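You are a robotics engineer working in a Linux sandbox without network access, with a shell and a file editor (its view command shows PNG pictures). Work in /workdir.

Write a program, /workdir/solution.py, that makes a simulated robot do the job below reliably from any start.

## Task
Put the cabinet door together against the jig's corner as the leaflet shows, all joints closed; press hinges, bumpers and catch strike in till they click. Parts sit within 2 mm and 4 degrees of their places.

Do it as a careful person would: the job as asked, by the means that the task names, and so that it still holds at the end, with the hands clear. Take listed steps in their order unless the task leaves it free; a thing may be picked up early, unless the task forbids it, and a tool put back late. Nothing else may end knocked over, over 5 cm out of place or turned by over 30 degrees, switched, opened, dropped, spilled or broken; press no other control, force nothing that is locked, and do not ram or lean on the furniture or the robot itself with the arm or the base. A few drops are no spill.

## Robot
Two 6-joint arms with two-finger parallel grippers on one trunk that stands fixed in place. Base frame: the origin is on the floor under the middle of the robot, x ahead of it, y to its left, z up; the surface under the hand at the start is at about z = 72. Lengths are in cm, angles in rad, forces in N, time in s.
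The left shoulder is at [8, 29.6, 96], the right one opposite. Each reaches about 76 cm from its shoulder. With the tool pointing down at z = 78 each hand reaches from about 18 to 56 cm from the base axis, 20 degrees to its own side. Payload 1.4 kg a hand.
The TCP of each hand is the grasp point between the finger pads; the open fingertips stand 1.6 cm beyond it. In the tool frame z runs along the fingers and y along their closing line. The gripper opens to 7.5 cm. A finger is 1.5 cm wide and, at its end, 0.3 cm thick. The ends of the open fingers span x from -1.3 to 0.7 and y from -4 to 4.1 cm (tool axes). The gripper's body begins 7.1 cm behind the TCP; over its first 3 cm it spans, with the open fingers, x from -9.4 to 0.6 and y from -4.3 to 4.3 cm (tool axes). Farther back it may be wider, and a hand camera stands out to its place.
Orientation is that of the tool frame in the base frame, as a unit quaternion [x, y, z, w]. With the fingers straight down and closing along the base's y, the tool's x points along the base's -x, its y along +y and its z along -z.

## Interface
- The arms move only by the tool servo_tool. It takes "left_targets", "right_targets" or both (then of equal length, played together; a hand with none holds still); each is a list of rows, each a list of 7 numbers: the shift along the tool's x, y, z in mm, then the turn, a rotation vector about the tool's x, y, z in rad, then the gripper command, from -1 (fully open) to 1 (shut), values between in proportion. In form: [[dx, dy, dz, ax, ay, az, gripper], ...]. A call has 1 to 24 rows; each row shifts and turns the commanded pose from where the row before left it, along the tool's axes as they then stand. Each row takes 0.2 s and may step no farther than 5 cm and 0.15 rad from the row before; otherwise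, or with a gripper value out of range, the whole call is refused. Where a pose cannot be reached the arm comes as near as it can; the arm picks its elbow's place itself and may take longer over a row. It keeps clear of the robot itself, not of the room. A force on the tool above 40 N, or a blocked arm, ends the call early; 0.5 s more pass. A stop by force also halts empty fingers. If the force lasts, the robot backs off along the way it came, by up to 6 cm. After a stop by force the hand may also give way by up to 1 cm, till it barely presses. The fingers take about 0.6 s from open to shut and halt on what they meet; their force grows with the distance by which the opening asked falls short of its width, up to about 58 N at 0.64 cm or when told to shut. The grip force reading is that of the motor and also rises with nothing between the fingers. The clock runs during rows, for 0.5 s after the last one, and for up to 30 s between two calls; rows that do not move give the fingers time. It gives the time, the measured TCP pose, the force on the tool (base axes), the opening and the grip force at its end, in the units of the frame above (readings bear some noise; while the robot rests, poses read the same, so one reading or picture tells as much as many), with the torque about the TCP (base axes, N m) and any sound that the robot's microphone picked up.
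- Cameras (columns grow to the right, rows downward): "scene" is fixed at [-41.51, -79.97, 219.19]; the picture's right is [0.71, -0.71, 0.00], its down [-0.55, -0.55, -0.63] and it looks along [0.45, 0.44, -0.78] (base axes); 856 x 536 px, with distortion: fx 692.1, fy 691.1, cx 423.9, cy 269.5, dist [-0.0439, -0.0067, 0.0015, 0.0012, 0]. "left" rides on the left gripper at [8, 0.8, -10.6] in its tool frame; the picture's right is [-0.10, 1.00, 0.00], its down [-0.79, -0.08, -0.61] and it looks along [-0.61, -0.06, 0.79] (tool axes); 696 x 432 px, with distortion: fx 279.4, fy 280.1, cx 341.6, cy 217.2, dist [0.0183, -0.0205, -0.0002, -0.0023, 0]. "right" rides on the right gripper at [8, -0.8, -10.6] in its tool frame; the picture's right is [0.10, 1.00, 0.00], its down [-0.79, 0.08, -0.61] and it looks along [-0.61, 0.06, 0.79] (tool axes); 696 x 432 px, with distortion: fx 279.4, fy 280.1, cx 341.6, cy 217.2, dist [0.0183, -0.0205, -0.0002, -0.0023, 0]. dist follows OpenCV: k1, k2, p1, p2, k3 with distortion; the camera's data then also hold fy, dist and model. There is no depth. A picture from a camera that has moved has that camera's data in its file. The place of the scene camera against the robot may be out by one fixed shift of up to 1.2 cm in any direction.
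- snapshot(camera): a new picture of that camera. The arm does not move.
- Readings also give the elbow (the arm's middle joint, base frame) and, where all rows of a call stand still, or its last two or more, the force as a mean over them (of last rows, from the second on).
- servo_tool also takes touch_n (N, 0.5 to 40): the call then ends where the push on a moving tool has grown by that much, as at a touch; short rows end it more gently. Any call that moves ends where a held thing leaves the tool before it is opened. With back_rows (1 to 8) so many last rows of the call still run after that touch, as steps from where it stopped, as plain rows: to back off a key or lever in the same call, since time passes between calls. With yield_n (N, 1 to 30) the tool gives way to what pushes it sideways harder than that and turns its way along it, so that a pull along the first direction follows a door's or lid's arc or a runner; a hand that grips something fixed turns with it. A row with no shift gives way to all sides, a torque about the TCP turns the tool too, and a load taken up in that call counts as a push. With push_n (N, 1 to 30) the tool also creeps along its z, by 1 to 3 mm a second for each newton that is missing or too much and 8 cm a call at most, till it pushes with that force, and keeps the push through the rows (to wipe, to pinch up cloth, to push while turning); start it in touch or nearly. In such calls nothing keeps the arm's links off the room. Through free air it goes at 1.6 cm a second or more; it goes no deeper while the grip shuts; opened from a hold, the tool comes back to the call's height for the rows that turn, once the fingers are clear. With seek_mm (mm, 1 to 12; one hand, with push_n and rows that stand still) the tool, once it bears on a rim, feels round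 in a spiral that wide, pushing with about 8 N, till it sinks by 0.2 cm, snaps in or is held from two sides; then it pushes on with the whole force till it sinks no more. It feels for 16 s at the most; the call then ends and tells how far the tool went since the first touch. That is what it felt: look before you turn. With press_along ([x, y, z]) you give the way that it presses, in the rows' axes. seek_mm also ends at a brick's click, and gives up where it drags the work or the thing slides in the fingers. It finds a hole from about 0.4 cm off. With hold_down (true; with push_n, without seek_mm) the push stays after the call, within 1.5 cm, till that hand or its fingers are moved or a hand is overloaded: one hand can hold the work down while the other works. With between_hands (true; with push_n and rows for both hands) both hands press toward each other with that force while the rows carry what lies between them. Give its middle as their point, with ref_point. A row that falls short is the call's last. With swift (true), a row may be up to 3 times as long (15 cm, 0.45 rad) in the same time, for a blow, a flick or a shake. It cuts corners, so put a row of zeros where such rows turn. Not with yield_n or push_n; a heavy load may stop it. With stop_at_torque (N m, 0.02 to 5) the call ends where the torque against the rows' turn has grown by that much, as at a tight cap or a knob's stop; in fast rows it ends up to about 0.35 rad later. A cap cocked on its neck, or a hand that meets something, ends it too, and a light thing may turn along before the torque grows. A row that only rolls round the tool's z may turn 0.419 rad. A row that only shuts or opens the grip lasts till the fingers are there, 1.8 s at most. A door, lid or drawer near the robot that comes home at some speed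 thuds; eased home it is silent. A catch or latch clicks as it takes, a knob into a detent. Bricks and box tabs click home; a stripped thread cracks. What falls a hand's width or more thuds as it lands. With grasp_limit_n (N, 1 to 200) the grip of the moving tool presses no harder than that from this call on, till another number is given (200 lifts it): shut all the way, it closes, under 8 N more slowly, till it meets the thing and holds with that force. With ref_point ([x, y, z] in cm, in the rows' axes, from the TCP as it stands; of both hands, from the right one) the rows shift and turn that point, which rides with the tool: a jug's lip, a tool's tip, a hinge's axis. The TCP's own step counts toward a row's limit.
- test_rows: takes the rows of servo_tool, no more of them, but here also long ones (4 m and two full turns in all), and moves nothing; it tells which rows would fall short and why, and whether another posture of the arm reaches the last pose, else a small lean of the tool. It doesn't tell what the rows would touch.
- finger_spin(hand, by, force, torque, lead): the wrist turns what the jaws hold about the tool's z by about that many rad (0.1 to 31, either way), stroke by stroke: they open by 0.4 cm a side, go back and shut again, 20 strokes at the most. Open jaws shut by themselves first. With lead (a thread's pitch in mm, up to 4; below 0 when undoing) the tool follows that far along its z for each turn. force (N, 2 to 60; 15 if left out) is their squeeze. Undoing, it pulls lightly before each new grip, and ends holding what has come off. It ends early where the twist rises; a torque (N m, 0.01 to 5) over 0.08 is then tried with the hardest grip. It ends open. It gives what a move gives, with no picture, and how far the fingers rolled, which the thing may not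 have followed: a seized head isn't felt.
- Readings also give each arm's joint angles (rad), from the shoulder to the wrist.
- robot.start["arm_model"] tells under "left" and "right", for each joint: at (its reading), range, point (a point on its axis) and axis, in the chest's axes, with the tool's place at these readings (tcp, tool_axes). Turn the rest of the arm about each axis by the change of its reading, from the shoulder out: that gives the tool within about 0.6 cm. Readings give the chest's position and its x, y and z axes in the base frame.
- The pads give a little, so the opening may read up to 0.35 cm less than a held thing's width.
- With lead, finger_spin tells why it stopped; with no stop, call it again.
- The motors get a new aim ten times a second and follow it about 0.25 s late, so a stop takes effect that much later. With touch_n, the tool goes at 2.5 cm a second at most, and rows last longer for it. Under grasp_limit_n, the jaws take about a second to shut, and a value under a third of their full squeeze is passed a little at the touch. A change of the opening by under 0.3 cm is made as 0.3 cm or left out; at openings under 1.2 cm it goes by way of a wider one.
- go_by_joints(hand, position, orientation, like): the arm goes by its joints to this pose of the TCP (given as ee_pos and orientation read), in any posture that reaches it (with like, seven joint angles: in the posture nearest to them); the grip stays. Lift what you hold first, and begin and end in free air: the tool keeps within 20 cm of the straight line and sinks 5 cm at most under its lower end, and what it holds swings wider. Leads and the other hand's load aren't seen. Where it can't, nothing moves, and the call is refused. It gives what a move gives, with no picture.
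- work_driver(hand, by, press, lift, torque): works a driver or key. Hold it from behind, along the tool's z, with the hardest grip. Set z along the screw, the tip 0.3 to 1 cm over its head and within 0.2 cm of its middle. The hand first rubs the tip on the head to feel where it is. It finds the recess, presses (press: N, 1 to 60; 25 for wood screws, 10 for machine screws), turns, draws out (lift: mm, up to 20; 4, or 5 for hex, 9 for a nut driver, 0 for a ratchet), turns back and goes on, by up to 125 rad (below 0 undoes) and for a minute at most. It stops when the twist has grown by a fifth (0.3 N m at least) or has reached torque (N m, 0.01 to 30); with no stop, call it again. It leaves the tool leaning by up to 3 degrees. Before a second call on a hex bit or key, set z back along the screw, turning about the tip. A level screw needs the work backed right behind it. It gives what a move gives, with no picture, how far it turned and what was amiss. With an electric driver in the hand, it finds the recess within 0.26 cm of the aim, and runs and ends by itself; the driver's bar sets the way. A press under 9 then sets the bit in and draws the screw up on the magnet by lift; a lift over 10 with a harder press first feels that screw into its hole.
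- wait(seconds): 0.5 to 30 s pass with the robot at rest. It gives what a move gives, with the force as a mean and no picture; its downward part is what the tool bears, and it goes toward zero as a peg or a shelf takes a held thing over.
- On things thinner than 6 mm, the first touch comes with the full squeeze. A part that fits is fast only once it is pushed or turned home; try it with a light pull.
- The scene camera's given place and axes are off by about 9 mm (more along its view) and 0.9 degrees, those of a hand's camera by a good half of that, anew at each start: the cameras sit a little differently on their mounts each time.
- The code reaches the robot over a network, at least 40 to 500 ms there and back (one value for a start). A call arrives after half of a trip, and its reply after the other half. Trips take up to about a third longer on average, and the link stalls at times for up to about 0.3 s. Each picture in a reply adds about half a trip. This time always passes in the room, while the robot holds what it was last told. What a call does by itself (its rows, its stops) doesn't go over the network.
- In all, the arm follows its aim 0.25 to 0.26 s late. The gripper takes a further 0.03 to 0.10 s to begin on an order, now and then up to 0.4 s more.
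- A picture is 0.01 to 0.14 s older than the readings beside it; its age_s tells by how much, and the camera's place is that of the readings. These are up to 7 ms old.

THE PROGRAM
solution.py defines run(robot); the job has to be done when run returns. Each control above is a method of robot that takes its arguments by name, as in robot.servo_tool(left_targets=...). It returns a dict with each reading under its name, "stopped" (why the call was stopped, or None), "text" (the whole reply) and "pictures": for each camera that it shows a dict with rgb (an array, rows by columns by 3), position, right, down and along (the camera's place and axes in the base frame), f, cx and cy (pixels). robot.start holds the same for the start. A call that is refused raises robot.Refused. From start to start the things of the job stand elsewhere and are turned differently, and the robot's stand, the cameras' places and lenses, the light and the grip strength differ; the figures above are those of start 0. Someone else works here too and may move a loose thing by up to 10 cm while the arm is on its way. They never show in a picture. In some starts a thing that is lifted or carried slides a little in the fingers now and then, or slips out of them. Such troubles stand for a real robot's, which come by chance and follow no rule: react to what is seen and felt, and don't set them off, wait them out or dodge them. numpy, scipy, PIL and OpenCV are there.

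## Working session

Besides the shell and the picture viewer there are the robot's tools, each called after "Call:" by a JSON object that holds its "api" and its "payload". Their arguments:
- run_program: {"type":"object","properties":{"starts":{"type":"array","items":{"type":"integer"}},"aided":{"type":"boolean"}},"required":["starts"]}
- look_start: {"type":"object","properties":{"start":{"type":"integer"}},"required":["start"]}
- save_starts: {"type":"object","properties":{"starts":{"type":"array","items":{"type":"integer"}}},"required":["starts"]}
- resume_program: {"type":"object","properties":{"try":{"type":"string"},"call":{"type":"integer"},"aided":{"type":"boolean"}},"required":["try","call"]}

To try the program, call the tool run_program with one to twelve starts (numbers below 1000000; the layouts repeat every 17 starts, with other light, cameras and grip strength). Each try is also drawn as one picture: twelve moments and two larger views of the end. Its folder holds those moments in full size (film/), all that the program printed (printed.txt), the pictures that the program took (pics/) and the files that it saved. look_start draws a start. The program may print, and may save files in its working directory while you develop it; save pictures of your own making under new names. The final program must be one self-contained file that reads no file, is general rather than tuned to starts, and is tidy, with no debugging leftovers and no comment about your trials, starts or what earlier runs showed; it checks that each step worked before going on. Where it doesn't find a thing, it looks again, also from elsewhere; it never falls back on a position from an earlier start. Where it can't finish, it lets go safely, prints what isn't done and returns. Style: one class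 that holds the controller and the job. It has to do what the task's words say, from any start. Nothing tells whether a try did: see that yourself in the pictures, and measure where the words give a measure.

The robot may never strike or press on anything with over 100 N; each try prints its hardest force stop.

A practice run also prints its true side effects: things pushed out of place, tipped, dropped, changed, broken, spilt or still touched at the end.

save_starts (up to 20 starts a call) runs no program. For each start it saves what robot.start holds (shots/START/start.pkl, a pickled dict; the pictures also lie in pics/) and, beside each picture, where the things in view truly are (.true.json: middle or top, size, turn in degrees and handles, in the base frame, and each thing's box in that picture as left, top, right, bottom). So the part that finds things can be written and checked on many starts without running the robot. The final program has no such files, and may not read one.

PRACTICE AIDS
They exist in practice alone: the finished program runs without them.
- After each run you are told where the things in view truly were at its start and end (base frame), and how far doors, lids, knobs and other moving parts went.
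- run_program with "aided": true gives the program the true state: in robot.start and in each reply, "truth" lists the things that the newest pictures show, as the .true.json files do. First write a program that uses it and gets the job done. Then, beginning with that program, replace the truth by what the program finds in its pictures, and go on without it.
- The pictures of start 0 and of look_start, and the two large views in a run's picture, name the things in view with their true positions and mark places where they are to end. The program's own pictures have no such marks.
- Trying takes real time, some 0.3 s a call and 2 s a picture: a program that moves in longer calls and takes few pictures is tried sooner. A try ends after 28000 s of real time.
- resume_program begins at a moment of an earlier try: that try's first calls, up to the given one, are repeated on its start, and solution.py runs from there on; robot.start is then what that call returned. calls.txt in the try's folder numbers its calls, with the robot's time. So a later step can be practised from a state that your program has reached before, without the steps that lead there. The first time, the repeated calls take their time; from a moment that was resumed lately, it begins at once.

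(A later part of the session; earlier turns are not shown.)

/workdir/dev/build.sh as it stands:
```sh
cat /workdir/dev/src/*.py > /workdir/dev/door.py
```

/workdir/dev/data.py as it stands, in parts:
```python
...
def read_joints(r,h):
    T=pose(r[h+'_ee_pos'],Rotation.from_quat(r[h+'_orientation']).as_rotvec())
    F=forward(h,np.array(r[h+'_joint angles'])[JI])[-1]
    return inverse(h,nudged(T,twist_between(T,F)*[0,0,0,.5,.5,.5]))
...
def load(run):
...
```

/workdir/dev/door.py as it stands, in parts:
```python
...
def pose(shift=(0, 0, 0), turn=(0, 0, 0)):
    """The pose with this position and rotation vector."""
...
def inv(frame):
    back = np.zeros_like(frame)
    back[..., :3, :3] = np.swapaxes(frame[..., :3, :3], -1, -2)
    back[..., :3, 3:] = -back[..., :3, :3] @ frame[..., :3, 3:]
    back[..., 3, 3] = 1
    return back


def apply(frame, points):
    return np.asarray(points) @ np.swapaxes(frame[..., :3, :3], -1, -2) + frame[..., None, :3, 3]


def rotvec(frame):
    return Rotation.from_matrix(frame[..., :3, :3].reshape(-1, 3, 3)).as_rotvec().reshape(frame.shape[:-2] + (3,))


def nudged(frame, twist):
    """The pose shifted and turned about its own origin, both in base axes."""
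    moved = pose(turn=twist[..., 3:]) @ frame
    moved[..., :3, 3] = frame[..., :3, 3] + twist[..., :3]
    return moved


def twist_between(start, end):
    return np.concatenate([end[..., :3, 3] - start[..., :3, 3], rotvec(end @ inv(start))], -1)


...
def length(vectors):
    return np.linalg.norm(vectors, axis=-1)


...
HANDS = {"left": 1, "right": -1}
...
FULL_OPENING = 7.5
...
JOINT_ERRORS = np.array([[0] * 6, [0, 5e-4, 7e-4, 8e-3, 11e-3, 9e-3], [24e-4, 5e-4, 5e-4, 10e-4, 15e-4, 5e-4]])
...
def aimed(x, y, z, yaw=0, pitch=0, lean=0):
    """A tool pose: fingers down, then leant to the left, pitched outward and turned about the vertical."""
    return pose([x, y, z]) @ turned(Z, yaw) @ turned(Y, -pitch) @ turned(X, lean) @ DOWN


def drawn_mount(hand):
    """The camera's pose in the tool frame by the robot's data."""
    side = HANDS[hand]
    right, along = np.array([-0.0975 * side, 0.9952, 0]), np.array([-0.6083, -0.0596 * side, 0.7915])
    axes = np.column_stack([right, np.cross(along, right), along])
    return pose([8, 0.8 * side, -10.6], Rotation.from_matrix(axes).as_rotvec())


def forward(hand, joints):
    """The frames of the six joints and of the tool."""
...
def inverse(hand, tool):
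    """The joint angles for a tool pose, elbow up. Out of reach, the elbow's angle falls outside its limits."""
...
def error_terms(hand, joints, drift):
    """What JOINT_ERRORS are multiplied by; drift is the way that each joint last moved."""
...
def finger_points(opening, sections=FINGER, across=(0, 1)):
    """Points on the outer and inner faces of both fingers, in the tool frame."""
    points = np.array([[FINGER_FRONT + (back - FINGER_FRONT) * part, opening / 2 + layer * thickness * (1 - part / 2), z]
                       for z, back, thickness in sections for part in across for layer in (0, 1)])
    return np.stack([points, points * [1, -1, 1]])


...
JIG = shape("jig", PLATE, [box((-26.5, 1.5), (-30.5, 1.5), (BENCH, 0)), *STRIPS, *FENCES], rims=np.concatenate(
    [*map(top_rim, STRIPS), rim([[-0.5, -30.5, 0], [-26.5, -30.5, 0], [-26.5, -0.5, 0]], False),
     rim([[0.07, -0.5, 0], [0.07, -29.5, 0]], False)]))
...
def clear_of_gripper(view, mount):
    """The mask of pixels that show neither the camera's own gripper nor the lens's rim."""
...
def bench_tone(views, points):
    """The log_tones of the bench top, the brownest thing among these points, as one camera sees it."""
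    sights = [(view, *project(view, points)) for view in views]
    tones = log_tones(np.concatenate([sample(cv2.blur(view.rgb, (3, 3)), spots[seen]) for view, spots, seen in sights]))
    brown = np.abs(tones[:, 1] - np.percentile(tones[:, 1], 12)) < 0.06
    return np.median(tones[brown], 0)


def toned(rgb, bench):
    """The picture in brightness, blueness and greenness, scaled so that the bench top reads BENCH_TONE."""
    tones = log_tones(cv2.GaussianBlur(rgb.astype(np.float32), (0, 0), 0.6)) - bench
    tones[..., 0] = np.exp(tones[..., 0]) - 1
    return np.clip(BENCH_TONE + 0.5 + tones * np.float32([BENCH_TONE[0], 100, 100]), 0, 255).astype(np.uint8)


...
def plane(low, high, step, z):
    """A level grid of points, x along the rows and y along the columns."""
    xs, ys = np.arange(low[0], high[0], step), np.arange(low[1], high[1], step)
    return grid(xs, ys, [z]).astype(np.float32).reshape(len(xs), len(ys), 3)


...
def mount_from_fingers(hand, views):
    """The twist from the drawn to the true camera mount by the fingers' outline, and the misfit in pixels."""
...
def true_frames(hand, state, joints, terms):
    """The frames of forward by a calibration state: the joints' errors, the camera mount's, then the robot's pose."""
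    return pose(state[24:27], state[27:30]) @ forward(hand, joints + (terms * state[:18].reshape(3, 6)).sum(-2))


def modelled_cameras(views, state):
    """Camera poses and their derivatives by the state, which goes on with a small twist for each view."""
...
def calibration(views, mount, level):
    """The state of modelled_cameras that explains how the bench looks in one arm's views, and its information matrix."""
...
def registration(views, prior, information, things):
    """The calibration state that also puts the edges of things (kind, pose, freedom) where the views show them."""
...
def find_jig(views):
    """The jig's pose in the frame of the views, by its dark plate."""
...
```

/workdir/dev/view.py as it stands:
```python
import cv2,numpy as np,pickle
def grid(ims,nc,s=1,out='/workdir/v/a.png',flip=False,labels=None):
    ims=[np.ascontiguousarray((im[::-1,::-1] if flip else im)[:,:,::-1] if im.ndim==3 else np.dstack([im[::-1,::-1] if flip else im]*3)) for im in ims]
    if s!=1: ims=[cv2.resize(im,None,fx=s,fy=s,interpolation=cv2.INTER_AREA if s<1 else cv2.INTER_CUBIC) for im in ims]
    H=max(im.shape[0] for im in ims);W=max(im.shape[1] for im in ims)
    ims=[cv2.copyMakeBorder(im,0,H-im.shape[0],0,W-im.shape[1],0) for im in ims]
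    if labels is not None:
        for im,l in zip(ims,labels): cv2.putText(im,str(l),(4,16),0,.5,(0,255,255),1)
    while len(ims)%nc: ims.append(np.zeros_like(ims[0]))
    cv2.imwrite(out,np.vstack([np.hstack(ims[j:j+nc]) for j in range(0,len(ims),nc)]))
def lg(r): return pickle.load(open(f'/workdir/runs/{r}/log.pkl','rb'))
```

View /workdir/v/a.png

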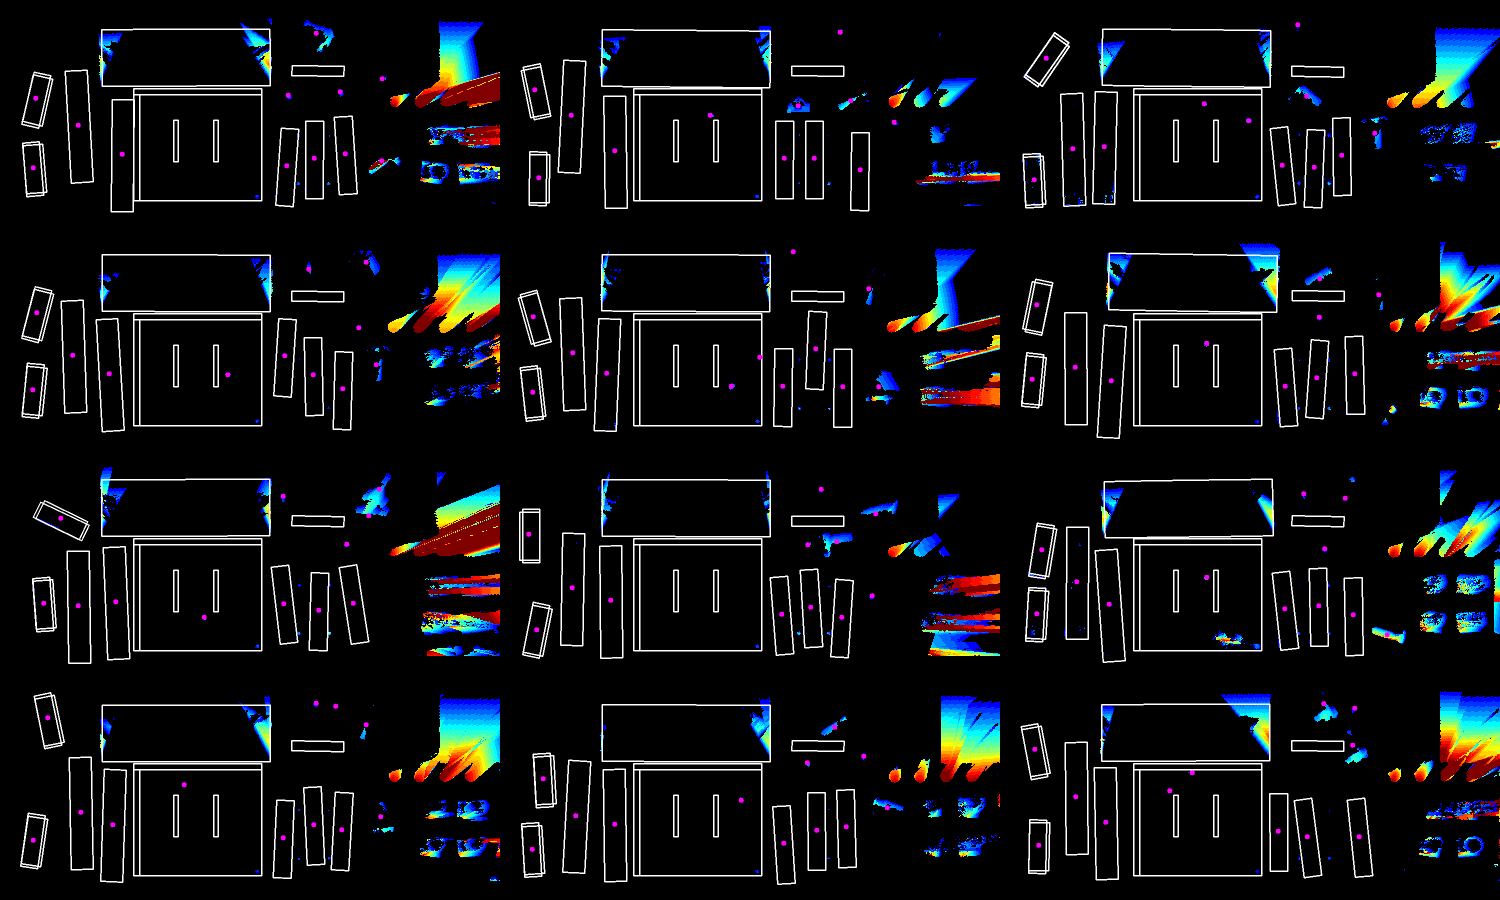

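```bash
cd /workdir/dev; cat > src/50_class.py <<'E'
# ---------------------------------------------------------------- the job

# Where the left hand looks from at first (x, y, z, yaw, pitch, lean); the right one does the same 50 cm to the right.
SURVEY = np.array([[30, 50, 86, 15, -8, 0], [45, 50, 87, 0, 25, 0], [40, 44, 86, -50, 10, 0], [30, 36, 92, -10, -20, 25],
                   [45, 28, 90, 0, 15, 0], [42, 20, 86, 40, 35, 0], [46, 12, 88, -15, 20, -20], [32, 12, 87, -65, -10, 0],
                   [28, 22, 88, 0, -22, 0], [36, 30, 88, 65, -5, 0], [40, 38, 86, -15, 42, -15]])


class Stuck(Exception):
    """A step that cannot be done."""


class DoorJob:
    def __init__(self, robot):
        self.robot = robot
        self.arms = self.left, self.right = [SimpleNamespace(
            hand=hand, state=np.r_[JOINT_ERRORS.ravel(), np.zeros(12)], joints=None, drift=np.zeros(6),
            asked=FULL_OPENING, mount=drawn_mount(hand), bench=None, held=None, grasp=None) for hand in HANDS]
        self.read(robot.start)
        for arm in self.arms:
            arm.command = arm.reading
        self.things = []

    # ------------------------------------------------------------ controller

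    def read(self, reply):
        """Takes in a reply. The joints' readings are coarser than the tool's, so they are worked out from that."""
        for arm in self.arms:
            hand = arm.hand
            reading = pose(reply[f"{hand}_ee_pos"], Rotation.from_quat(reply[f"{hand}_orientation"]).as_rotvec())
            by_joints = forward(hand, np.delete(reply[f"{hand}_joint angles"], 2))[-1]
            arm.reading = nudged(reading, twist_between(reading, by_joints) * np.repeat([0, 0.5], 3))
            joints = inverse(hand, arm.reading)
            if arm.joints is not None:
                arm.drift = np.clip(arm.drift + (joints - arm.joints) / 0.004, -1, 1)
            arm.joints, arm.terms = joints, error_terms(hand, joints, arm.drift)
            arm.tool = true_frames(hand, arm.state, joints, arm.terms)[-1]
            arm.opening = reply[f"{hand}_opening"]
        self.reply = reply

    def to_command(self, arm, tools):
        """What the arm has to read for its tool to be at these true poses."""
        joints = true_joints(arm, tools)
        errors = error_terms(arm.hand, joints, arm.drift) * arm.state[:18].reshape(3, 6)
        return forward(arm.hand, joints - errors.sum(-2))[..., -1, :, :]

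    def play(self, *moves, **options):
        """Plays paths of commanded poses, given as (arm, path); true if nothing stopped them."""
        rows = {}
        for arm, path in moves:
            steps = inv(np.concatenate([[arm.command], path[:-1]])) @ path
            grip = np.full(len(path), 1 - 2 * arm.asked / FULL_OPENING)
            rows[f"{arm.hand}_targets"] = np.column_stack([10 * steps[:, :3, 3], rotvec(steps), grip]).tolist()
        for first in range(0, len(path), 24):
            self.read(self.robot.servo_tool(**{key: part[first:first + 24] for key, part in rows.items()}, **options))
            if self.reply["stopped"]:
                break
        for arm, path in moves:
            short = self.reply["stopped"] or length(arm.reading[:3, 3] - path[-1, :3, 3]) > 2.5
            arm.command = arm.reading if short else path[-1]
        return not self.reply["stopped"]

    def swing(self, *moves):
        """Moves through free air to commanded poses, given as (arm, pose)."""
        for count in itertools.count(2):
            paths = [between(arm.hand, arm.command, goal, eased(count)) for arm, goal in moves]
            steps = np.concatenate([inv(path[:-1]) @ path[1:] for path in paths])
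            if length(steps[:, :3, 3]).max() < 4.8 and length(rotvec(steps)).max() < 0.145:
                return self.play(*((arm, path[np.r_[1:count + 1, count]]) for (arm, _), path in zip(moves, paths)))

    def set_fingers(self, opening, *arms, **options):
        for arm in arms:
            arm.asked = float(np.clip(opening, 0, FULL_OPENING))
        self.play(*((arm, np.array([arm.command] * 3)) for arm in arms), **options)

    def snapshot(self, arm):
        picture = self.robot.snapshot(camera=arm.hand)["pictures"][arm.hand]
        lens = np.array([[picture["f"], 0, picture["cx"] - 0.5], [0, picture["fy"], picture["cy"] - 0.5], [0, 0, 1]])
        view = SimpleNamespace(hand=arm.hand, rgb=picture["rgb"], lens=lens, distortion=np.array(picture["dist"], float),
                               joints=arm.joints, terms=arm.terms, opening=arm.opening, pose=arm.tool @ arm.mount)
        view.clear = clear_of_gripper(view, arm.mount)
        if arm.bench is not None:
            view.tones = toned(view.rgb, arm.bench)
        return view

    # ------------------------------------------------------------ calibration and survey

    def calibrate(self):
        """Finds each camera's mount, each arm's errors, and the jig, whose frame is the world from here on."""
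        self.swing((self.left, aimed(40, 40, 104, 0, 68)), (self.right, aimed(40, -25, 104, 0, 68)))
        fingers, views = ({hand: [] for hand in HANDS} for _ in range(2))
        for next_opening in (4, 0):
            for arm in self.arms:
                fingers[arm.hand].append(self.snapshot(arm))
            self.set_fingers(next_opening, *self.arms)
        for arm in self.arms:
            arm.state[18:24] = mount_from_fingers(arm.hand, fingers[arm.hand])[0]
            arm.mount = nudged(drawn_mount(arm.hand), arm.state[18:24])
        for stand in SURVEY:
            self.swing((self.left, aimed(*stand)), (self.right, aimed(*stand - [0, 50, 0, 0, 0, 0])))
            for arm in self.arms:
                views[arm.hand].append(self.snapshot(arm))
        for arm in self.arms:
            own = arm.views = views[arm.hand]
            arm.prior, arm.information = calibration(own, arm.state[18:24], 73)
            for view, camera in zip(own, modelled_cameras(own, arm.prior)[0]):
                view.pose = camera
            side = 25 * HANDS[arm.hand]
            arm.bench = bench_tone(own, plane([25, side - 30], [62, side + 30], 0.7, 72))
            for view in own:
                view.tones = toned(view.rgb, arm.bench)
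            jig, share = find_jig(own)
            if share < 0.5:
                raise Stuck("the jig isn't seen")
            arm.prior[24:30] = np.r_[inv(jig)[:3, 3], rotvec(inv(jig))]
            arm.information[24:30, 24:30] = np.diag(np.repeat([1, 0.015], 3) ** -2)
            self.register(arm, [(JIG, np.eye(4), np.zeros((0, 6)))])

    def register(self, arm, things):
        state = registration(arm.views, arm.prior, arm.information, things)
        arm.state, arm.mount = state[:30], nudged(drawn_mount(arm.hand), state[18:24])
        self.read(self.reply)
E
cat >> src/10_robot.py <<'E'
def true_joints(arm, tools):
    return inverse(arm.hand, inv(pose(arm.state[24:27], arm.state[27:30])) @ tools)


def eased(count):
    parts = np.linspace(0, 1, count + 1)
    return 0.4 * parts + 0.6 * parts ** 2 * (3 - 2 * parts)


def between(hand, start, end, parts):
    """Poses on the straight line between two, turning as the joints would."""
    parts = parts[:, None]
    path = forward(hand, inverse(hand, start) * (1 - parts) + inverse(hand, end) * parts)[:, -1]
    path[:, :3, 3] = start[:3, 3] * (1 - parts) + end[:3, 3] * parts
    return path


E
cat > src/99_run.py <<'E'


def run(robot):
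    DoorJob(robot).run()
E
cat > devrun.py <<'E'
import os; os.environ['OPENBLAS_NUM_THREADS']='1'
import pickle,time,sys,io,json,zlib
import numpy as np,cv2
cv2.setNumThreads(1)
import door
from door import *
np.set_printoptions(precision=2,suppress=True,linewidth=220)
KINDS={v.name:v for v in vars(door).values() if isinstance(v,SimpleNamespace) and hasattr(v,'pieces')}
class Rec:
    def __init__(s,robot,n=0):
        s._r=robot; s.start=robot.start; s.Refused=robot.Refused; s.n=n; s.log=[]
    def __getattr__(s,name):
        f=getattr(s._r,name)
        def g(**kw):
            r=f(**kw); s.n+=1; s.log.append((s.n,name,kw,{k:v for k,v in r.items() if k!='pictures'})); return r
        return g
class P(pickle.Pickler):
    def persistent_id(s,o):
        if isinstance(o,SimpleNamespace) and hasattr(o,'pieces') and KINDS.get(getattr(o,'name',0)) is o: return o.name
        if isinstance(o,Rec): return 'robot'
class U(pickle.Unpickler):
    def persistent_load(s,i): return None if i=='robot' else KINDS[i]
def dump(o,f):
    with open(f,'wb') as h: P(h).dump(o)
def undump(f): return U(open(f,'rb')).load()
def save(job,name):
    d=dict(job.__dict__); d['reply']={k:v for k,v in d['reply'].items() if k!='pictures'}
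    dump((job.robot.n,d),f'ck_{name}.pkl'); print('CHECKPOINT',name,'call',job.robot.n,'t',job.reply.get('time'))
def restore(path,robot,cls=DoorJob):
    n,d=undump(path); job=cls.__new__(cls); job.__dict__.update(d); job.robot=Rec(robot,n) if robot is not None else None; return job
E
sh build.sh; cat > /workdir/solution.py <<'E'
import sys; sys.path.insert(0,'/workdir/dev')
from devrun import *
def run(robot):
    rb=Rec(robot);j=DoorJob(rb);j.calibrate();save(j,'cal')
    L=j.left
    j.swing((j.right,aimed(35,-40,95)))
    def rep(tag,goal=None):
        r=j.reply;print(tag,'t%.1f'%r['time'],'tool',L.tool[:3,3],'' if goal is None else 'err %s'%(twist_between(goal,L.tool)*[10,10,10,57,57,57]),'lag',twist_between(L.command,L.reading)[:3]*10,'dq',(L.joints-inverse('left',L.command))*1000,'F',r['left_ft_force'],r['stopped'])
    try:
      for g in (aimed(-22,-5,4),aimed(-10,-14,4,-90),aimed(-12,-25,4,0,25)):
        j.swing((L,j.to_command(L,pose(6*Z)@g)));j.swing((L,j.to_command(L,g)));rep('arrive',g)
        for k in range(4):
            c=nudged(L.command,twist_between(L.reading,j.to_command(L,g)));j.play((L,c[None]));rep(' corr',g)
        for d in (X,X,X,-X,-X,-X,Y,Y,-Y,-Y,-Z,-Z,Z,Z):
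            j.play((L,(pose(.05*d)@L.command)[None]));rep(' step %s'%d,g)
        for tn in (3,8):
            path=pose(-Z*np.arange(1,9)[:,None]*.5)@L.command;c0=L.command;j.play((L,path),touch_n=tn);rep('touch %d'%tn);print('   tip z',apply(L.tool,finger_points(0).reshape(-1,3))[:,2].min().round(3));print(j.reply['text'][:400])
            j.read(rb.wait(seconds=.5));rep(' wait')
            j.play((L,L.command[None]));rep(' zero row')
            j.play((L,pose(Z*np.arange(1,3)[:,None]*1.)@L.command));rep(' up 2')
    finally: pickle.dump(rb.log,open('log.pkl','wb'))
E
```

```text
(no output)
```

Call:
{"api": "run_program", "payload": {"starts": [16]}}

```text
start 16: the program ran to its end; ended at 180 s after 125 calls; force stops 0; side effects: none; picture: runs/008_start16/film.png
truly, at the start (base frame, cm): hinge stile middle [38.4, 41.8, 72.9], turned 0.0 degrees; catch stile middle [38.2, 31.4, 72.9], turned -3.0 degrees; door rail middle [30.7, 49.9, 72.9], turned -101.0 degrees; door rail middle [61.8, 45.6, 72.9], turned -118.0 degrees; door plank middle [34.9, -12.4, 73.2], turned -6.0 degrees; door plank middle [35.1, -21.1, 73.2], turned 0.0 degrees; door plank middle [32.7, -30.2, 73.1], turned -3.0 degrees; cup hinge middle [67.4, -15.3, 73.1], turned -12.0 degrees; cup hinge middle [51.0, -30.5, 73.1], turned 121.0 degrees; press-in bumper middle [34.3, -36.8, 72.7], turned -22.0 degrees; catch strike middle [44.2, -1.6, 73.5], turned -160.0 degrees; press-in bumper middle [48.9, -18.5, 72.7], turned -41.0 degrees; door leaflet middle [63.4, 12.5, 85.3], turned -90.0 degrees
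truly, at the end (base frame, cm): hinge stile middle [38.4, 41.8, 72.9], turned 0.0 degrees; catch stile middle [38.2, 31.4, 72.9], turned -3.0 degrees; door rail middle [30.7, 49.9, 72.9], turned -101.0 degrees; door rail middle [61.8, 45.6, 72.9], turned -118.0 degrees; door plank middle [34.9, -12.4, 73.2], turned -6.0 degrees; door plank middle [35.1, -21.1, 73.2], turned 0.0 degrees; door plank middle [32.7, -30.2, 73.1], turned -3.0 degrees; cup hinge middle [67.4, -15.3, 73.1], turned -12.0 degrees; cup hinge middle [51.0, -30.5, 73.1], turned 121.0 degrees; press-in bumper middle [34.3, -36.8, 72.7], turned -22.0 degrees; catch strike middle [44.2, -1.6, 73.5], turned -160.0 degrees; press-in bumper middle [48.9, -18.5, 72.7], turned -41.0 degrees; leg socket middle [32.5, -48.5, 74.0], turned -97.0 degrees; leg socket middle [41.5, -48.5, 74.0], turned -82.0 degrees; cabinet leg middle [50.2, -39.8, 75.7], turned -90.0 degrees; cabinet leg middle [50.2, -46.2, 75.7], turned -90.0 degrees
 err [ 1.85  0.13  0.14 -0.17 -0.06  0.05] lag [-1.37  0.02  3.1 ] dq [ 2.73 -8.87  1.83  8.5   1.68 -0.28] F [-0.4, 0.5, 0.4] None
 step [0. 0. 1.] t167.3 tool [-11.81 -24.99   4.  ] err [ 1.88  0.14  0.04 -0.17  0.    0.06] lag [-1.07  0.32  2.5 ] dq [ 1.48 -7.02  0.89  8.43  0.78 -0.22] F [-1.0, -0.3, 1.2] None
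 step [0. 0. 1.] t168.4 tool [-11.84 -24.97   4.  ] err [ 1.61  0.28  0.05 -0.13  0.04  0.03] lag [-1.47  0.32  2.  ] dq [ 2.09 -6.27  1.65  7.79  0.65 -0.62] F [0.7, -0.9, 0.0] None
touch 3 t169.7 tool [-11.86 -24.96   3.84]  lag [0. 0. 0.] dq [0. 0. 0. 0. 0. 0.] F [0.0, -0.3, -1.0] stopped in row 2 (left hand): the force on the tool changed by as much as was asked; the commanded pose now lies on the row's line, as far along as the tool got
   tip z 2.145
time: 169.7
left_ee_pos: [39.89, -1.69, 76.8]
left_orientation: [0.001, 0.973, 0.005, 0.232]
left_ft_force: [0.0, -0.3, -1.0]
left_moment: [-0.01, 0.0, 0.03]
left_opening: 0.0
left_finger_force: 39.0
left_joint angles: [0.81, 0.785, 0.0, 1.616, 0.412, 1.911, 0.75]
left_elbow: [20.21, 15.01, 114.69]
right_ee_pos: [34.95, -40.13, 94.99]
right_orientation: [0.001, 1.0, -0.004, 0.003]
right_ft_force: 
 wait t171.1 tool [-11.85 -24.94   3.83]  lag [ 0.4  0.5 -0.1] dq [-1.44  0.52 -0.67  0.67 -0.47 -1.45] F [0.4, -0.7, -1.2] None
 zero row t172.2 tool [-11.85 -24.94   3.83]  lag [ 0.4  0.5 -0.1] dq [-1.44  0.52 -0.67  0.67 -0.47 -1.45] F [-0.1, -1.1, 0.2] None
 up 2 t173.4 tool [-12.02 -24.78   5.48]  lag [-1.   2.4 -3.5] dq [-2.42  3.6   8.06 -5.26 -1.31 -1.18] F [0.5, 0.3, -0.6] None
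touch 8 t175.9 tool [-11.73 -25.09   2.27]  lag [ 1.  -1.7  4.3] dq [ 0.96 -7.59 -5.06  7.04  0.06  0.4 ] F [-1.1, 0.6, 1.4] None
   tip z 0.58
time: 175.9
left_ee_pos: [39.99, -1.86, 75.23]
left_orientation: [0.001, 0.972, 0.003, 0.234]
left_ft_force: [-1.1, 0.6, 1.4]
left_moment: [0.01, 0.03, -0.02]
left_opening: 0.0
left_finger_force: 38.7
left_joint angles: [0.812, 0.822, 0.0, 1.623, 0.363, 1.911, 0.752]
left_elbow: [20.7, 14.51, 113.99]
right_ee_pos: [34.95, -40.13, 94.99]
right_orientation: [0.001, 1.0, -0.004, 0.003]
right_ft_force
 wait t177.3 tool [-11.73 -25.09   2.29]  lag [ 1.  -1.7  4.5] dq [ 0.96 -8.05 -5.15  7.59  0.06  0.4 ] F [0.1, 1.2, 0.6] None
 zero row t178.4 tool [-11.73 -25.09   2.28]  lag [ 1.  -1.7  4.4] dq [ 0.96 -7.82 -5.1   7.31  0.06  0.4 ] F [-0.1, 0.8, 1.4] None
 up 2 t179.7 tool [-12.   -24.81   3.47]  lag [-1.4  1.4 -3.7] dq [ 0.12  7.48  1.6  -0.33  0.01 -0.16] F [0.2, 0.4, -1.3] None
```

```bash
cd /workdir/runs/008_start16; grep -E "^(arrive| corr| step|touch| wait| zero| up|   tip|CHECK)" printed.txt | cut -c1-260
```

```text
CHECKPOINT cal call 40 t 54.8
arrive t75.8 tool [-21.91  -4.99   4.34] err [ 0.9   0.14  3.42 -0.52 -0.13  0.37] lag [ 1.48 -0.02  3.32] dq [ -6.71 -12.82   0.26   4.38  -7.23  -0.16] F [-0.1, 1.5, 0.3] None
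 corr t76.9 tool [-22.1   -4.92   3.95] err [-0.97  0.77 -0.5   0.29  0.21 -0.05] lag [0.7  0.72 2.81] dq [ -5.91 -10.69   0.52   6.53  -3.72  -0.33] F [0.4, 0.5, 0.9] None
 corr t78.1 tool [-22.14  -4.95   3.92] err [-1.36  0.47 -0.79  0.29  0.26  0.01] lag [-0.49  1.16  2.  ] dq [-4.   -7.39  0.96  8.36 -0.66  1.71] F [-4.2, 1.7, 1.4] None
 corr t79.2 tool [-21.95  -5.04   3.95] err [ 0.5  -0.35 -0.51  0.07 -0.02 -0.06] lag [0.34 1.02 1.49] dq [-4.03 -4.13 -1.74  7.16  0.48  1.75] F [1.8, -1.0, -3.2] None
 corr t80.3 tool [-21.98  -5.05   3.92] err [ 0.15 -0.53 -0.8   0.08  0.01 -0.02] lag [0.57 0.19 0.67] dq [-0.54 -0.24 -3.57  5.02  2.46  3.76] F [0.1, -0.1, -1.1] None
 step [1. 0. 0.] t81.4 tool [-21.98  -5.05   3.92] err [ 0.15 -0.53 -0.8   0.08  0.01 -0.02] lag [0.07 0.19 0.67] dq [ 0.12 -1.47 -1.47  4.17  2.46  4.42] F [0.8, -0.2, -0.1] None
 step [1. 0. 0.] t82.4 tool [-22.02  -5.06   3.93] err [-0.18 -0.59 -0.7   0.11 -0.01 -0.02] lag [-0.73  0.19  0.77] dq [ 1.68 -3.86  1.92  3.11  3.4   5.98] F [-0.6, -0.1, -0.3] None
 step [1. 0. 0.] t83.4 tool [-21.99  -5.05   3.92] err [ 0.07 -0.49 -0.81  0.05 -0.1  -0.07] lag [-0.83  0.59  0.67] dq [ 0.23 -5.61  5.14 -0.2   2.86  5.02] F [-0.2, 0.6, -0.1] None
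 step [-1. -0. -0.] t84.6 tool [-21.99  -5.06   3.92] err [ 0.06 -0.61 -0.81  0.05 -0.1  -0.06] lag [-0.43  0.29  0.67] dq [ 0.69 -4.29  2.88  0.74  2.86  4.97] F [0.1, -0.6, -0.3] None
 step [-1. -0. -0.] t85.7 tool [-21.99  -5.06   3.92] err [ 0.06 -0.61 -0.81  0.05 -0.1  -0.06] lag [0.07 0.29 0.67] dq [ 0.03 -3.07  0.78  1.59  2.85  4.32] F [-0.9, 0.3, -0.2] None
 step [-1. -0. -0.] t86.8 tool [-21.99  -5.05   3.92] err [ 0.12 -0.54 -0.81  0.07 -0.05 -0.08] lag [0.67 0.49 0.67] dq [-1.36 -1.04 -2.45  3.74  2.84  2.92] F [0.7, -0.5, -0.2] None
 step [0. 1. 0.] t87.8 tool [-22.    -5.05   3.92] err [ 0.02 -0.52 -0.81  0.07 -0.05 -0.08] lag [ 0.57 -0.01  0.67] dq [ 0.29 -0.75 -2.95  4.01  2.85  4.57] F [0.8, -0.4, 0.0] None
 step [0. 1. 0.] t88.9 tool [-22.    -5.05   3.92] err [ 0.02 -0.52 -0.81  0.07 -0.05 -0.08] lag [ 0.57 -0.51  0.67] dq [ 1.81 -0.21 -3.88  4.45  2.87  6.1 ] F [0.6, -0.5, -0.4] None
 step [-0. -1. -0.] t89.9 tool [-22.    -5.05   3.92] err [ 0.02 -0.52 -0.81  0.07 -0.05 -0.08] lag [ 0.57 -0.01  0.67] dq [ 0.29 -0.75 -2.95  4.01  2.85  4.57] F [0.3, -1.1, 0.7] None
 step [-0. -1. -0.] t91.0 tool [-22.    -5.05   3.92] err [ 0.02 -0.52 -0.81  0.07 -0.05 -0.08] lag [0.57 0.49 0.67] dq [-1.23 -1.29 -2.03  3.57  2.84  3.05] F [1.5, -0.4, 0.5] None
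 step [-0. -0. -1.] t92.1 tool [-21.95  -5.13   3.87] err [ 0.52 -1.35 -1.31  0.02 -0.2  -0.14] lag [ 0.97 -0.61  0.67] dq [ 2.06 -1.3  -2.7   1.41  3.25  4.32] F [0.7, -0.1, 0.2] None
 step [-0. -0. -1.] t93.2 tool [-21.95  -5.13   3.88] err [ 0.47 -1.25 -1.21  0.02 -0.2  -0.16] lag [ 0.97 -0.41  1.27] dq [ 1.45 -3.4  -2.76  3.55  3.24  3.72] F [0.9, 0.4, 0.7] None
 step [0. 0. 1.] t94.4 tool [-21.93  -5.1    3.9 ] err [ 0.68 -0.95 -1.01 -0.   -0.26 -0.15] lag [1.47 0.49 0.97] dq [-2.26 -3.05 -1.78  1.14  3.22  2.5 ] F [1.1, 0.0, 2.2] None
 step [0. 0. 1.] t95.5 tool [-21.96  -5.16   3.9 ] err [ 0.39 -1.58 -1.02  0.04 -0.17 -0.25] lag [ 0.77 -0.81  0.47] dq [ 3.19 -0.12 -3.26  1.78  3.24  3.45] F [-0.4, 1.7, -1.6] None
touch 3 t97.0 tool [-22.05  -5.08   3.38]  lag [0. 0. 0.] dq [0. 0. 0. 0. 0. 0.] F [-0.2, -0.2, -1.1] stopped in row 3 (left hand): the force on the tool changed by as much as was asked; the commanded pose now lies on the row's line, as far along as the tool g
   tip z 1.783
 wait t98.3 tool [-22.04  -5.08   3.38]  lag [0.1 0.1 0. ] dq [-0.37  0.17 -0.29  0.12  0.   -0.87] F [1.0, 0.0, -0.4] None
 zero row t99.4 tool [-22.04  -5.08   3.38]  lag [0.1 0.1 0. ] dq [-0.37  0.17 -0.29  0.12  0.   -0.87] F [0.6, -1.1, -0.2] None
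 up 2 t100.6 tool [-22.21  -4.99   5.21]  lag [-1.7  1.7 -1.5] dq [-3.23  0.44  8.57 -6.15 -0.4  -2.72] F [2.1, -1.0, -2.6] None
touch 8 t103.0 tool [-21.9   -5.16   1.66]  lag [ 1.3 -1.2  2.6] dq [ 2.12 -8.36 -3.02  6.17 -0.14  0.08] F [-3.0, 1.8, 1.2] None
   tip z 0.056
 wait t104.4 tool [-21.89  -5.18   1.67]  lag [ 1.3 -1.4  2.7] dq [ 2.22 -8.75 -2.99  6.15 -1.06  0.17] F [-0.2, 0.0, 1.2] None
 zero row t105.6 tool [-21.89  -5.18   1.67]  lag [ 1.3 -1.4  2.7] dq [ 2.22 -8.75 -2.99  6.15 -1.06  0.17] F [-0.6, 0.5, 0.5] None
 up 2 t106.8 tool [-22.05  -5.1    3.26]  lag [-0.6 -0.3 -1.2] dq [ 1.75  4.22  0.58 -2.86 -0.39 -0.23] F [-0.3, 0.8, -1.1] None
arrive t112.4 tool [ -9.86 -14.07   4.38] err [ 1.45 -0.68  3.78 -0.27 -0.4   0.06] lag [ 2.   -0.94  3.82] dq [-0.7  -9.48 -0.5  -1.01  0.81  0.7 ] F [-0.3, 0.7, 0.7] None
 corr t113.5 tool [-10.1  -13.98   3.95] err [-1.02  0.24 -0.46  0.06  0.29 -0.08] lag [ 1.08 -0.65  3.37] dq [-0.54 -8.23 -0.74  2.6  -0.82 -0.88] F [0.1, 1.2, 0.3] None
 corr t114.5 tool [-10.08 -14.     3.94] err [-0.76 -0.02 -0.57 -0.01  0.16 -0.04] lag [ 0.7  -0.76  2.81] dq [-0.09 -7.41  0.24  1.51 -1.63 -0.97] F [-0.7, 0.9, -0.2] None
 corr t115.7 tool [-10.07 -14.01   3.95] err [-0.7  -0.1  -0.45 -0.03  0.19 -0.05] lag [ 0.26 -0.8   2.35] dq [-0.15 -6.46  0.34  2.1  -3.65 -1.71] F [-0.1, 0.6, 0.6] None
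 corr t116.9 tool [-10.05 -14.     3.92] err [-0.49 -0.04 -0.75 -0.03  0.19  0.02] lag [ 0.21 -0.56  1.6 ] dq [-1.3  -4.28 -0.53  2.21 -5.45 -1.4 ] F [-0.7, 1.4, 0.1] None
 step [1. 0. 0.] t117.9 tool [ -9.96 -14.07   4.04] err [ 0.38 -0.66  0.4  -0.08  0.07  0.04] lag [ 0.41 -1.16  2.8 ] dq [-0.13 -6.31 -2.21  4.29 -4.62 -0.26] F [-0.4, 0.5, 0.4] None
 step [1. 0. 0.] t119.0 tool [ -9.89 -14.09   4.08] err [ 1.09 -0.94  0.79 -0.13  0.01 -0.05] lag [ 0.71 -1.16  3.2 ] dq [-0.48 -7.26 -2.32  4.35 -4.63 -1.6 ] F [-2.5, 1.9, 0.7] None
 step [1. 0. 0.] t120.1 tool [ -9.89 -14.1    4.09] err [ 1.13 -1.02  0.9  -0.17 -0.04 -0.04] lag [ 0.31 -1.36  3.3 ] dq [ 0.37 -9.46  1.24  1.53 -4.79 -0.77] F [-1.8, 1.1, 1.4] None
 step [-1. -0. -0.] t121.2 tool [ -9.89 -14.1    4.09] err [ 1.08 -0.99  0.9  -0.17 -0.05 -0.04] lag [ 0.81 -1.36  3.3 ] dq [-0.3  -8.52 -0.63  1.93 -4.8  -1.44] F [-1.9, 0.0, 1.2] None
 step [-1. -0. -0.] t122.3 tool [ -9.89 -14.1    4.09] err [ 1.08 -0.99  0.9  -0.17 -0.05 -0.04] lag [ 1.31 -1.36  3.3 ] dq [-0.97 -7.14 -3.25  3.16 -4.8  -2.12] F [-1.7, 1.6, 0.7] None
 step [-1. -0. -0.] t123.5 tool [ -9.89 -14.12   4.1 ] err [ 1.12 -1.17  1.   -0.18 -0.06  0.03] lag [ 1.71 -1.66  3.4 ] dq [-1.01 -5.53 -6.81  5.09 -4.8  -1.15] F [-0.4, 0.5, 0.0] None
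 step [0. 1. 0.] t124.5 tool [ -9.89 -14.12   4.1 ] err [ 1.12 -1.17  1.   -0.18 -0.06  0.03] lag [ 1.71 -2.16  3.4 ] dq [-0.08 -4.53 -8.72  6.04 -4.79 -0.22] F [-0.2, 0.1, 0.5] None
 step [0. 1. 0.] t125.5 tool [ -9.91 -14.13   4.04] err [ 0.94 -1.26  0.39 -0.11  0.03 -0.04] lag [ 1.21 -3.06  2.8 ] dq [  2.47  -1.06 -12.28   8.64  -4.62  -0.07] F [-3.5, 3.8, 0.7] None
 step [-0. -1. -0.] t126.6 tool [ -9.89 -14.1    4.07] err [ 1.09 -1.03  0.7  -0.17 -0.05 -0.04] lag [ 1.81 -1.96  3.1 ] dq [-0.53 -4.17 -8.02  4.96 -4.8  -1.67] F [0.0, 0.0, 0.5] None
 step [-0. -1. -0.] t127.7 tool [ -9.9  -14.11   4.07] err [ 1.02 -1.1   0.7  -0.16 -0.03 -0.04] lag [ 1.61 -1.66  3.1 ] dq [-0.8  -4.96 -6.46  4.66 -4.81 -2.36] F [0.6, 0.3, -0.7] None
 step [-0. -0. -1.] t128.8 tool [ -9.89 -14.1    4.05] err [ 1.12 -1.02  0.5  -0.15 -0.01 -0.04] lag [ 1.81 -1.36  3.4 ] dq [-1.65 -5.13 -7.46  6.33 -4.81 -2.79] F [-0.9, 0.5, 0.9] None
 step [-0. -0. -1.] t129.8 tool [ -9.89 -14.12   4.03] err [ 1.13 -1.24  0.29 -0.11  0.03 -0.07] lag [ 1.51 -1.86  3.7 ] dq [-0.18 -4.49 -9.89  9.6  -4.64 -2.72] F [-2.5, 0.5, -0.1] None
 step [0. 0. 1.] t130.9 tool [ -9.88 -14.13   4.05] err [ 1.19 -1.31  0.49 -0.14 -0.01 -0.07] lag [ 1.61 -1.96  3.4 ] dq [-0.19 -4.26 -9.08  7.57 -4.81 -2.75] F [0.2, 0.3, 0.0] None
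 step [0. 0. 1.] t132.0 tool [ -9.88 -14.14   4.04] err [ 1.23 -1.36  0.4  -0.14  0.05 -0.08] lag [ 1.61 -1.86  2.8 ] dq [ -0.69  -2.3  -10.08   7.75  -5.64  -3.22] F [-0.3, 0.7, 0.4] None
touch 3 t133.7 tool [ -9.87 -14.14   3.  ]  lag [0. 0. 0.] dq [0. 0. 0. 0. 0. 0.] F [1.7, -0.9, 0.9] stopped in row 4 (left hand): the force on the tool changed by as much as was asked; the commanded pose now lies on the row's line, as far along as the tool go
   tip z 1.403
 wait t135.0 tool [-10.03 -14.05   2.88]  lag [-1.6  0.9 -1.3] dq [ 0.61  0.48  5.7  -1.68  0.34  0.63] F [0.8, -0.4, -0.3] None
 zero row t136.1 tool [-10.03 -14.04   2.88]  lag [-1.6  1.  -1.3] dq [ 0.42  0.28  6.08 -1.88  0.34  0.45] F [2.0, -1.0, -1.0] None
 up 2 t137.4 tool [-10.15 -13.97   4.7 ]  lag [-3.   2.2 -3. ] dq [-0.18  0.46 13.6  -5.46 -0.31 -0.12] F [1.3, 0.0, -1.5] None
touch 8 t139.9 tool [ -9.84 -14.19   1.64]  lag [ 0.3 -0.6  6.3] dq [  0.99 -15.68   0.61  10.95   0.66   0.45] F [2.7, -1.0, 0.9] None
   tip z 0.035
 wait t141.2 tool [ -9.83 -14.17   1.59]  lag [0.6 0.  5.8] dq [ -1.01 -14.63   0.75   9.9   -0.34   0.38] F [0.5, 0.8, 3.4] None
 zero row t142.4 tool [ -9.83 -14.17   1.59]  lag [0.6 0.  5.8] dq [ -1.01 -14.63   0.75   9.9   -0.34   0.38] F [-0.6, 1.0, 1.5] None
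 up 2 t143.7 tool [-10.14 -13.97   2.8 ]  lag [-3.   2.1 -2. ] dq [ 0.45  0.52  9.61 -0.18  0.84  0.52] F [3.3, -1.8, -3.3] None
arrive t149.2 tool [-12.14 -25.04   4.47] err [-1.42 -0.43  4.69  0.16 -0.05 -0.26] lag [-1.32 -0.47  4.78] dq [  3.71 -11.59  -0.79  12.86   2.25  -1.73] F [-1.4, 0.4, 0.8] None
 corr t150.3 tool [-12.05 -25.06   3.87] err [-0.53 -0.57 -1.28 -0.04 -0.14 -0.09] lag [-0.84 -0.14  3.56] dq [  3.02 -10.42   3.64   4.65   3.86  -1.53] F [-1.0, 0.3, 2.2] None
 corr t151.3 tool [-12.09 -25.04   3.85] err [-0.9  -0.42 -1.48  0.02 -0.1  -0.03] lag [-2.   -0.99  2.14] dq [ 6.81 -8.8   7.86 -2.1   6.13  0.22] F [0.0, -0.7, 0.6] None
 corr t152.4 tool [-12.2  -24.97   3.98] err [-2.04  0.28 -0.22  0.2   0.46  0.  ] lag [-3.22 -0.    1.92] dq [ 6.14 -8.06  5.26  8.35  3.51  2.88] F [2.2, -1.6, -1.6] None
 corr t153.4 tool [-11.9  -25.07   4.06] err [ 0.98 -0.65  0.64 -0.15  0.04 -0.04] lag [-1.77 -0.28  2.6 ] dq [ 3.4  -6.99  0.14 10.13  0.75  0.7 ] F [0.4, -0.2, 0.6] None
 step [1. 0. 0.] t154.5 tool [-11.91 -25.06   4.03] err [ 0.92 -0.61  0.34 -0.15  0.04 -0.04] lag [-2.37 -0.28  2.3 ] dq [ 4.38 -7.63  2.73  8.5   1.07  1.68] F [-1.1, 1.2, 1.3] None
 step [1. 0. 0.] t155.6 tool [-11.91 -25.06   4.04] err [ 0.92 -0.61  0.44 -0.15  0.04 -0.04] lag [-2.87 -0.28  2.4 ] dq [ 5.2  -8.91  4.64  8.14  1.34  2.5 ] F [-1.2, 0.6, 0.3] None
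 step [1. 0. 0.] t156.6 tool [-11.85 -25.     4.03] err [ 1.48  0.03  0.34 -0.09  0.04  0.03] lag [-2.77  0.42  2.3 ] dq [ 4.32 -9.36  5.89  8.26  2.26  2.65] F [-1.1, 0.5, 0.0] None
 step [-1. -0. -0.] t157.6 tool [-11.82 -25.05   4.07] err [ 1.8  -0.45  0.73 -0.21 -0.05 -0.03] lag [-1.97 -0.08  2.7 ] dq [ 3.6  -9.29  4.48  6.31  1.31  0.83] F [-2.0, 0.1, -2.3] None
 step [-1. -0. -0.] t158.8 tool [-11.84 -25.03   4.01] err [ 1.64 -0.31  0.14 -0.21 -0.05 -0.02] lag [-1.67  0.02  2.1 ] dq [ 2.95 -7.61  4.18  4.7   1.09  0.19] F [-0.4, 1.2, 0.2] None
 step [-1. -0. -0.] t159.8 tool [-11.84 -25.03   4.01] err [ 1.64 -0.31  0.14 -0.21 -0.05 -0.02] lag [-1.17  0.02  2.1 ] dq [ 2.13 -6.55  2.21  5.35  0.82 -0.63] F [-0.1, -0.2, 1.0] None
 step [0. 1. 0.] t160.9 tool [-11.81 -25.     3.99] err [ 1.88  0.02 -0.06 -0.17 -0.01  0.03] lag [-0.87 -0.08  1.9 ] dq [ 1.85 -4.44 -1.08  7.77  1.06  0.09] F [-1.6, 1.0, 2.0] None
 step [0. 1. 0.] t161.9 tool [-11.81 -24.99   4.04] err [ 1.88  0.11  0.45 -0.21  0.03  0.01] lag [-0.87 -0.48  2.4 ] dq [ 2.1  -4.65 -3.2  10.18  0.14  0.34] F [1.7, -2.8, -1.1] None
 step [-0. -1. -0.] t162.9 tool [-11.82 -24.98   4.02] err [ 1.78  0.24  0.24 -0.17  0.    0.06] lag [-1.17 -0.08  2.2 ] dq [ 2.28 -5.62 -0.36  8.55  1.04  0.58] F [-0.1, -0.2, 0.2] None
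 step [-0. -1. -0.] t164.0 tool [-11.83 -24.98   4.01] err [ 1.71  0.17  0.14 -0.17  0.    0.03] lag [-1.37  0.22  2.1 ] dq [ 2.08 -6.7   2.2   6.66  0.65 -0.62] F [-1.0, 0.4, 0.6] None
 step [-0. -0. -1.] t165.1 tool [-11.83 -24.98   4.01] err [ 1.71  0.17  0.14 -0.17  0.    0.03] lag [-1.37  0.22  2.6 ] dq [ 2.08 -7.78  1.86  8.09  0.65 -0.62] F [0.0, 0.4, 0.1] None
 step [-0. -0. -1.] t166.2 tool [-11.82 -24.99   4.01] err [ 1.85  0.13  0.14 -0.17 -0.06  0.05] lag [-1.37  0.02  3.1 ] dq [ 2.73 -8.87  1.83  8.5   1.68 -0.28] F [-0.4, 0.5, 0.4] None
 step [0. 0. 1.] t167.3 tool [-11.81 -24.99   4.  ] err [ 1.88  0.14  0.04 -0.17  0.    0.06] lag [-1.07  0.32  2.5 ] dq [ 1.48 -7.02  0.89  8.43  0.78 -0.22] F [-1.0, -0.3, 1.2] None
 step [0. 0. 1.] t168.4 tool [-11.84 -24.97   4.  ] err [ 1.61  0.28  0.05 -0.13  0.04  0.03] lag [-1.47  0.32  2.  ] dq [ 2.09 -6.27  1.65  7.79  0.65 -0.62] F [0.7, -0.9, 0.0] None
touch 3 t169.7 tool [-11.86 -24.96   3.84]  lag [0. 0. 0.] dq [0. 0. 0. 0. 0. 0.] F [0.0, -0.3, -1.0] stopped in row 2 (left hand): the force on the tool changed by as much as was asked; the commanded pose now lies on the row's line, as far along as the tool g
   tip z 2.145
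 wait t171.1 tool [-11.85 -24.94   3.83]  lag [ 0.4  0.5 -0.1] dq [-1.44  0.52 -0.67  0.67 -0.47 -1.45] F [0.4, -0.7, -1.2] None
 zero row t172.2 tool [-11.85 -24.94   3.83]  lag [ 0.4  0.5 -0.1] dq [-1.44  0.52 -0.67  0.67 -0.47 -1.45] F [-0.1, -1.1, 0.2] None
 up 2 t173.4 tool [-12.02 -24.78   5.48]  lag [-1.   2.4 -3.5] dq [-2.42  3.6   8.06 -5.26 -1.31 -1.18] F [0.5, 0.3, -0.6] None
touch 8 t175.9 tool [-11.73 -25.09   2.27]  lag [ 1.  -1.7  4.3] dq [ 0.96 -7.59 -5.06  7.04  0.06  0.4 ] F [-1.1, 0.6, 1.4] None
   tip z 0.58
 wait t177.3 tool [-11.73 -25.09   2.29]  lag [ 1.  -1.7  4.5] dq [ 0.96 -8.05 -5.15  7.59  0.06  0.4 ] F [0.1, 1.2, 0.6] None
 zero row t178.4 tool [-11.73 -25.09   2.28]  lag [ 1.  -1.7  4.4] dq [ 0.96 -7.82 -5.1   7.31  0.06  0.4 ] F [-0.1, 0.8, 1.4] None
 up 2 t179.7 tool [-12.   -24.81   3.47]  lag [-1.4  1.4 -3.7] dq [ 0.12  7.48  1.6  -0.33  0.01 -0.16] F [0.2, 0.4, -1.3] None
```

```bash
cd /workdir/dev; cat > h1.py <<'E'
from data import *
R=[]
for i in range(12):
    st,log=pickle.load(open(f'../runs/007_start{i}/calls.pkl','rb'));cm=pickle.load(open(f'../runs/007_start{i}/cmds.pkl','rb'))
    for h in HANDS:
        prev=None;D=[];pr=None
        for n,c in cm:
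            if log[n][0]!='servo_tool': continue
            qc=inverse(h,c[h]);q=read_joints(log[n][2],h)
            if prev is not None and np.abs(qc-prev).max()>.05:
                P=between(h,pc,c[h],np.array([.93,1]));v=inverse(h,P[1])-inverse(h,P[0])
                D.append((qc-q,v,error_terms(h,q,np.zeros(6))[1]))
            prev=qc;pc=c[h]
        L,V,T=map(np.array,zip(*D));o=[]
        for j in range(6):
            m=np.abs(V[:,j])>.002;A=np.c_[np.sign(V[m,j]),np.ones(m.sum())];x=np.linalg.lstsq(A,L[m,j],rcond=None)[0];o.append((*x*1e3,(L[m,j]-A@x).std()*1e3))
        o=np.array(o);R.append(o)
        if i<5: print(i,h,'f',o[:,0].round(1),'b',o[:,1].round(1),'res',o[:,2].round(1))
print(np.mean(R,0).T,np.std(R,0).T)
E
python h1.py; cat ../runs/008_start16/calls.txt | sed -n '1,6p;38,45p'
```

```text
0 left f [2.5 5.8 8.5 5.2 3.7 4.9] b [ 0.7  1.4 -6.4  1.2  1.8  1.8] res [1.4 5.6 4.4 4.1 1.6 2.9]
0 right f [3.5 1.1 0.7 1.8 5.6 4.5] b [ 1.8 -2.   4.9 -5.6  1.4  2.8] res [1.9 3.9 5.5 4.5 1.3 2.8]
1 left f [3.5 4.8 4.6 3.5 4.4 3.1] b [ 1.4  3.2 -2.9 -0.7  0.9 -0.3] res [1.4 2.8 2.9 2.6 0.7 1.9]
1 right f [2.  3.9 2.4 3.5 4.5 4.4] b [-0.8 -1.2  1.2 -0.9 -0.5  0.3] res [1.3 2.7 3.6 2.7 1.6 2.7]
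2 left f [2.4 5.3 4.3 2.  4.5 4.8] b [ 1.7  0.1 -0.5 -2.4  0.7  0.3] res [1.2 3.4 4.3 3.8 2.3 2.8]
2 right f [3.3 5.7 4.8 3.9 6.  3.5] b [-0.2 -0.5 -0.5 -1.6  0.3  0.3] res [0.8 4.  3.5 3.9 1.8 2.1]
3 left f [3.4 4.3 6.2 5.8 4.3 4.8] b [ 1.   0.7 -5.3 -0.   0.1  1. ] res [1.2 3.4 3.3 5.2 2.7 2.6]
3 right f [3.  6.5 6.2 4.7 4.9 4.9] b [ 0.5  0.  -3.1  0.9  1.   1.3] res [1.8 4.8 6.3 5.8 2.4 2.4]
4 left f [1.7 4.8 5.  3.9 5.6 3.6] b [-0.5  2.5 -3.  -0.4 -0.6 -0.4] res [1.6 2.6 0.9 2.1 2.6 1.3]
4 right f [3.7 5.2 4.6 1.2 5.4 4.8] b [-1.5 -1.6  1.3 -1.9 -1.8 -0. ] res [1.6 4.1 2.4 3.3 2.2 2.9]
[[ 3.     4.827  4.791  3.942  4.733  4.114]
 [ 0.078  0.227 -1.447 -1.054 -0.146  0.449]
 [ 1.578  3.857  3.879  3.86   2.115  2.53 ]] [[0.818 1.181 1.83  1.367 0.583 0.645]
 [1.114 1.401 3.106 1.786 1.142 0.88 ]
 [0.466 0.938 1.45  1.02  0.586 0.642]]
1 3.4 s servo_tool
2 3.8 s snapshot
3 4.3 s snapshot
4 6.2 s servo_tool
5 6.6 s snapshot
6 7.1 s snapshot
38 54.8 s servo_tool
39 55.2 s snapshot
40 55.7 s snapshot
41 71.4 s servo_tool
42 74.3 s servo_tool
43 75.8 s servo_tool
44 76.9 s servo_tool
45 78.1 s servo_tool
```

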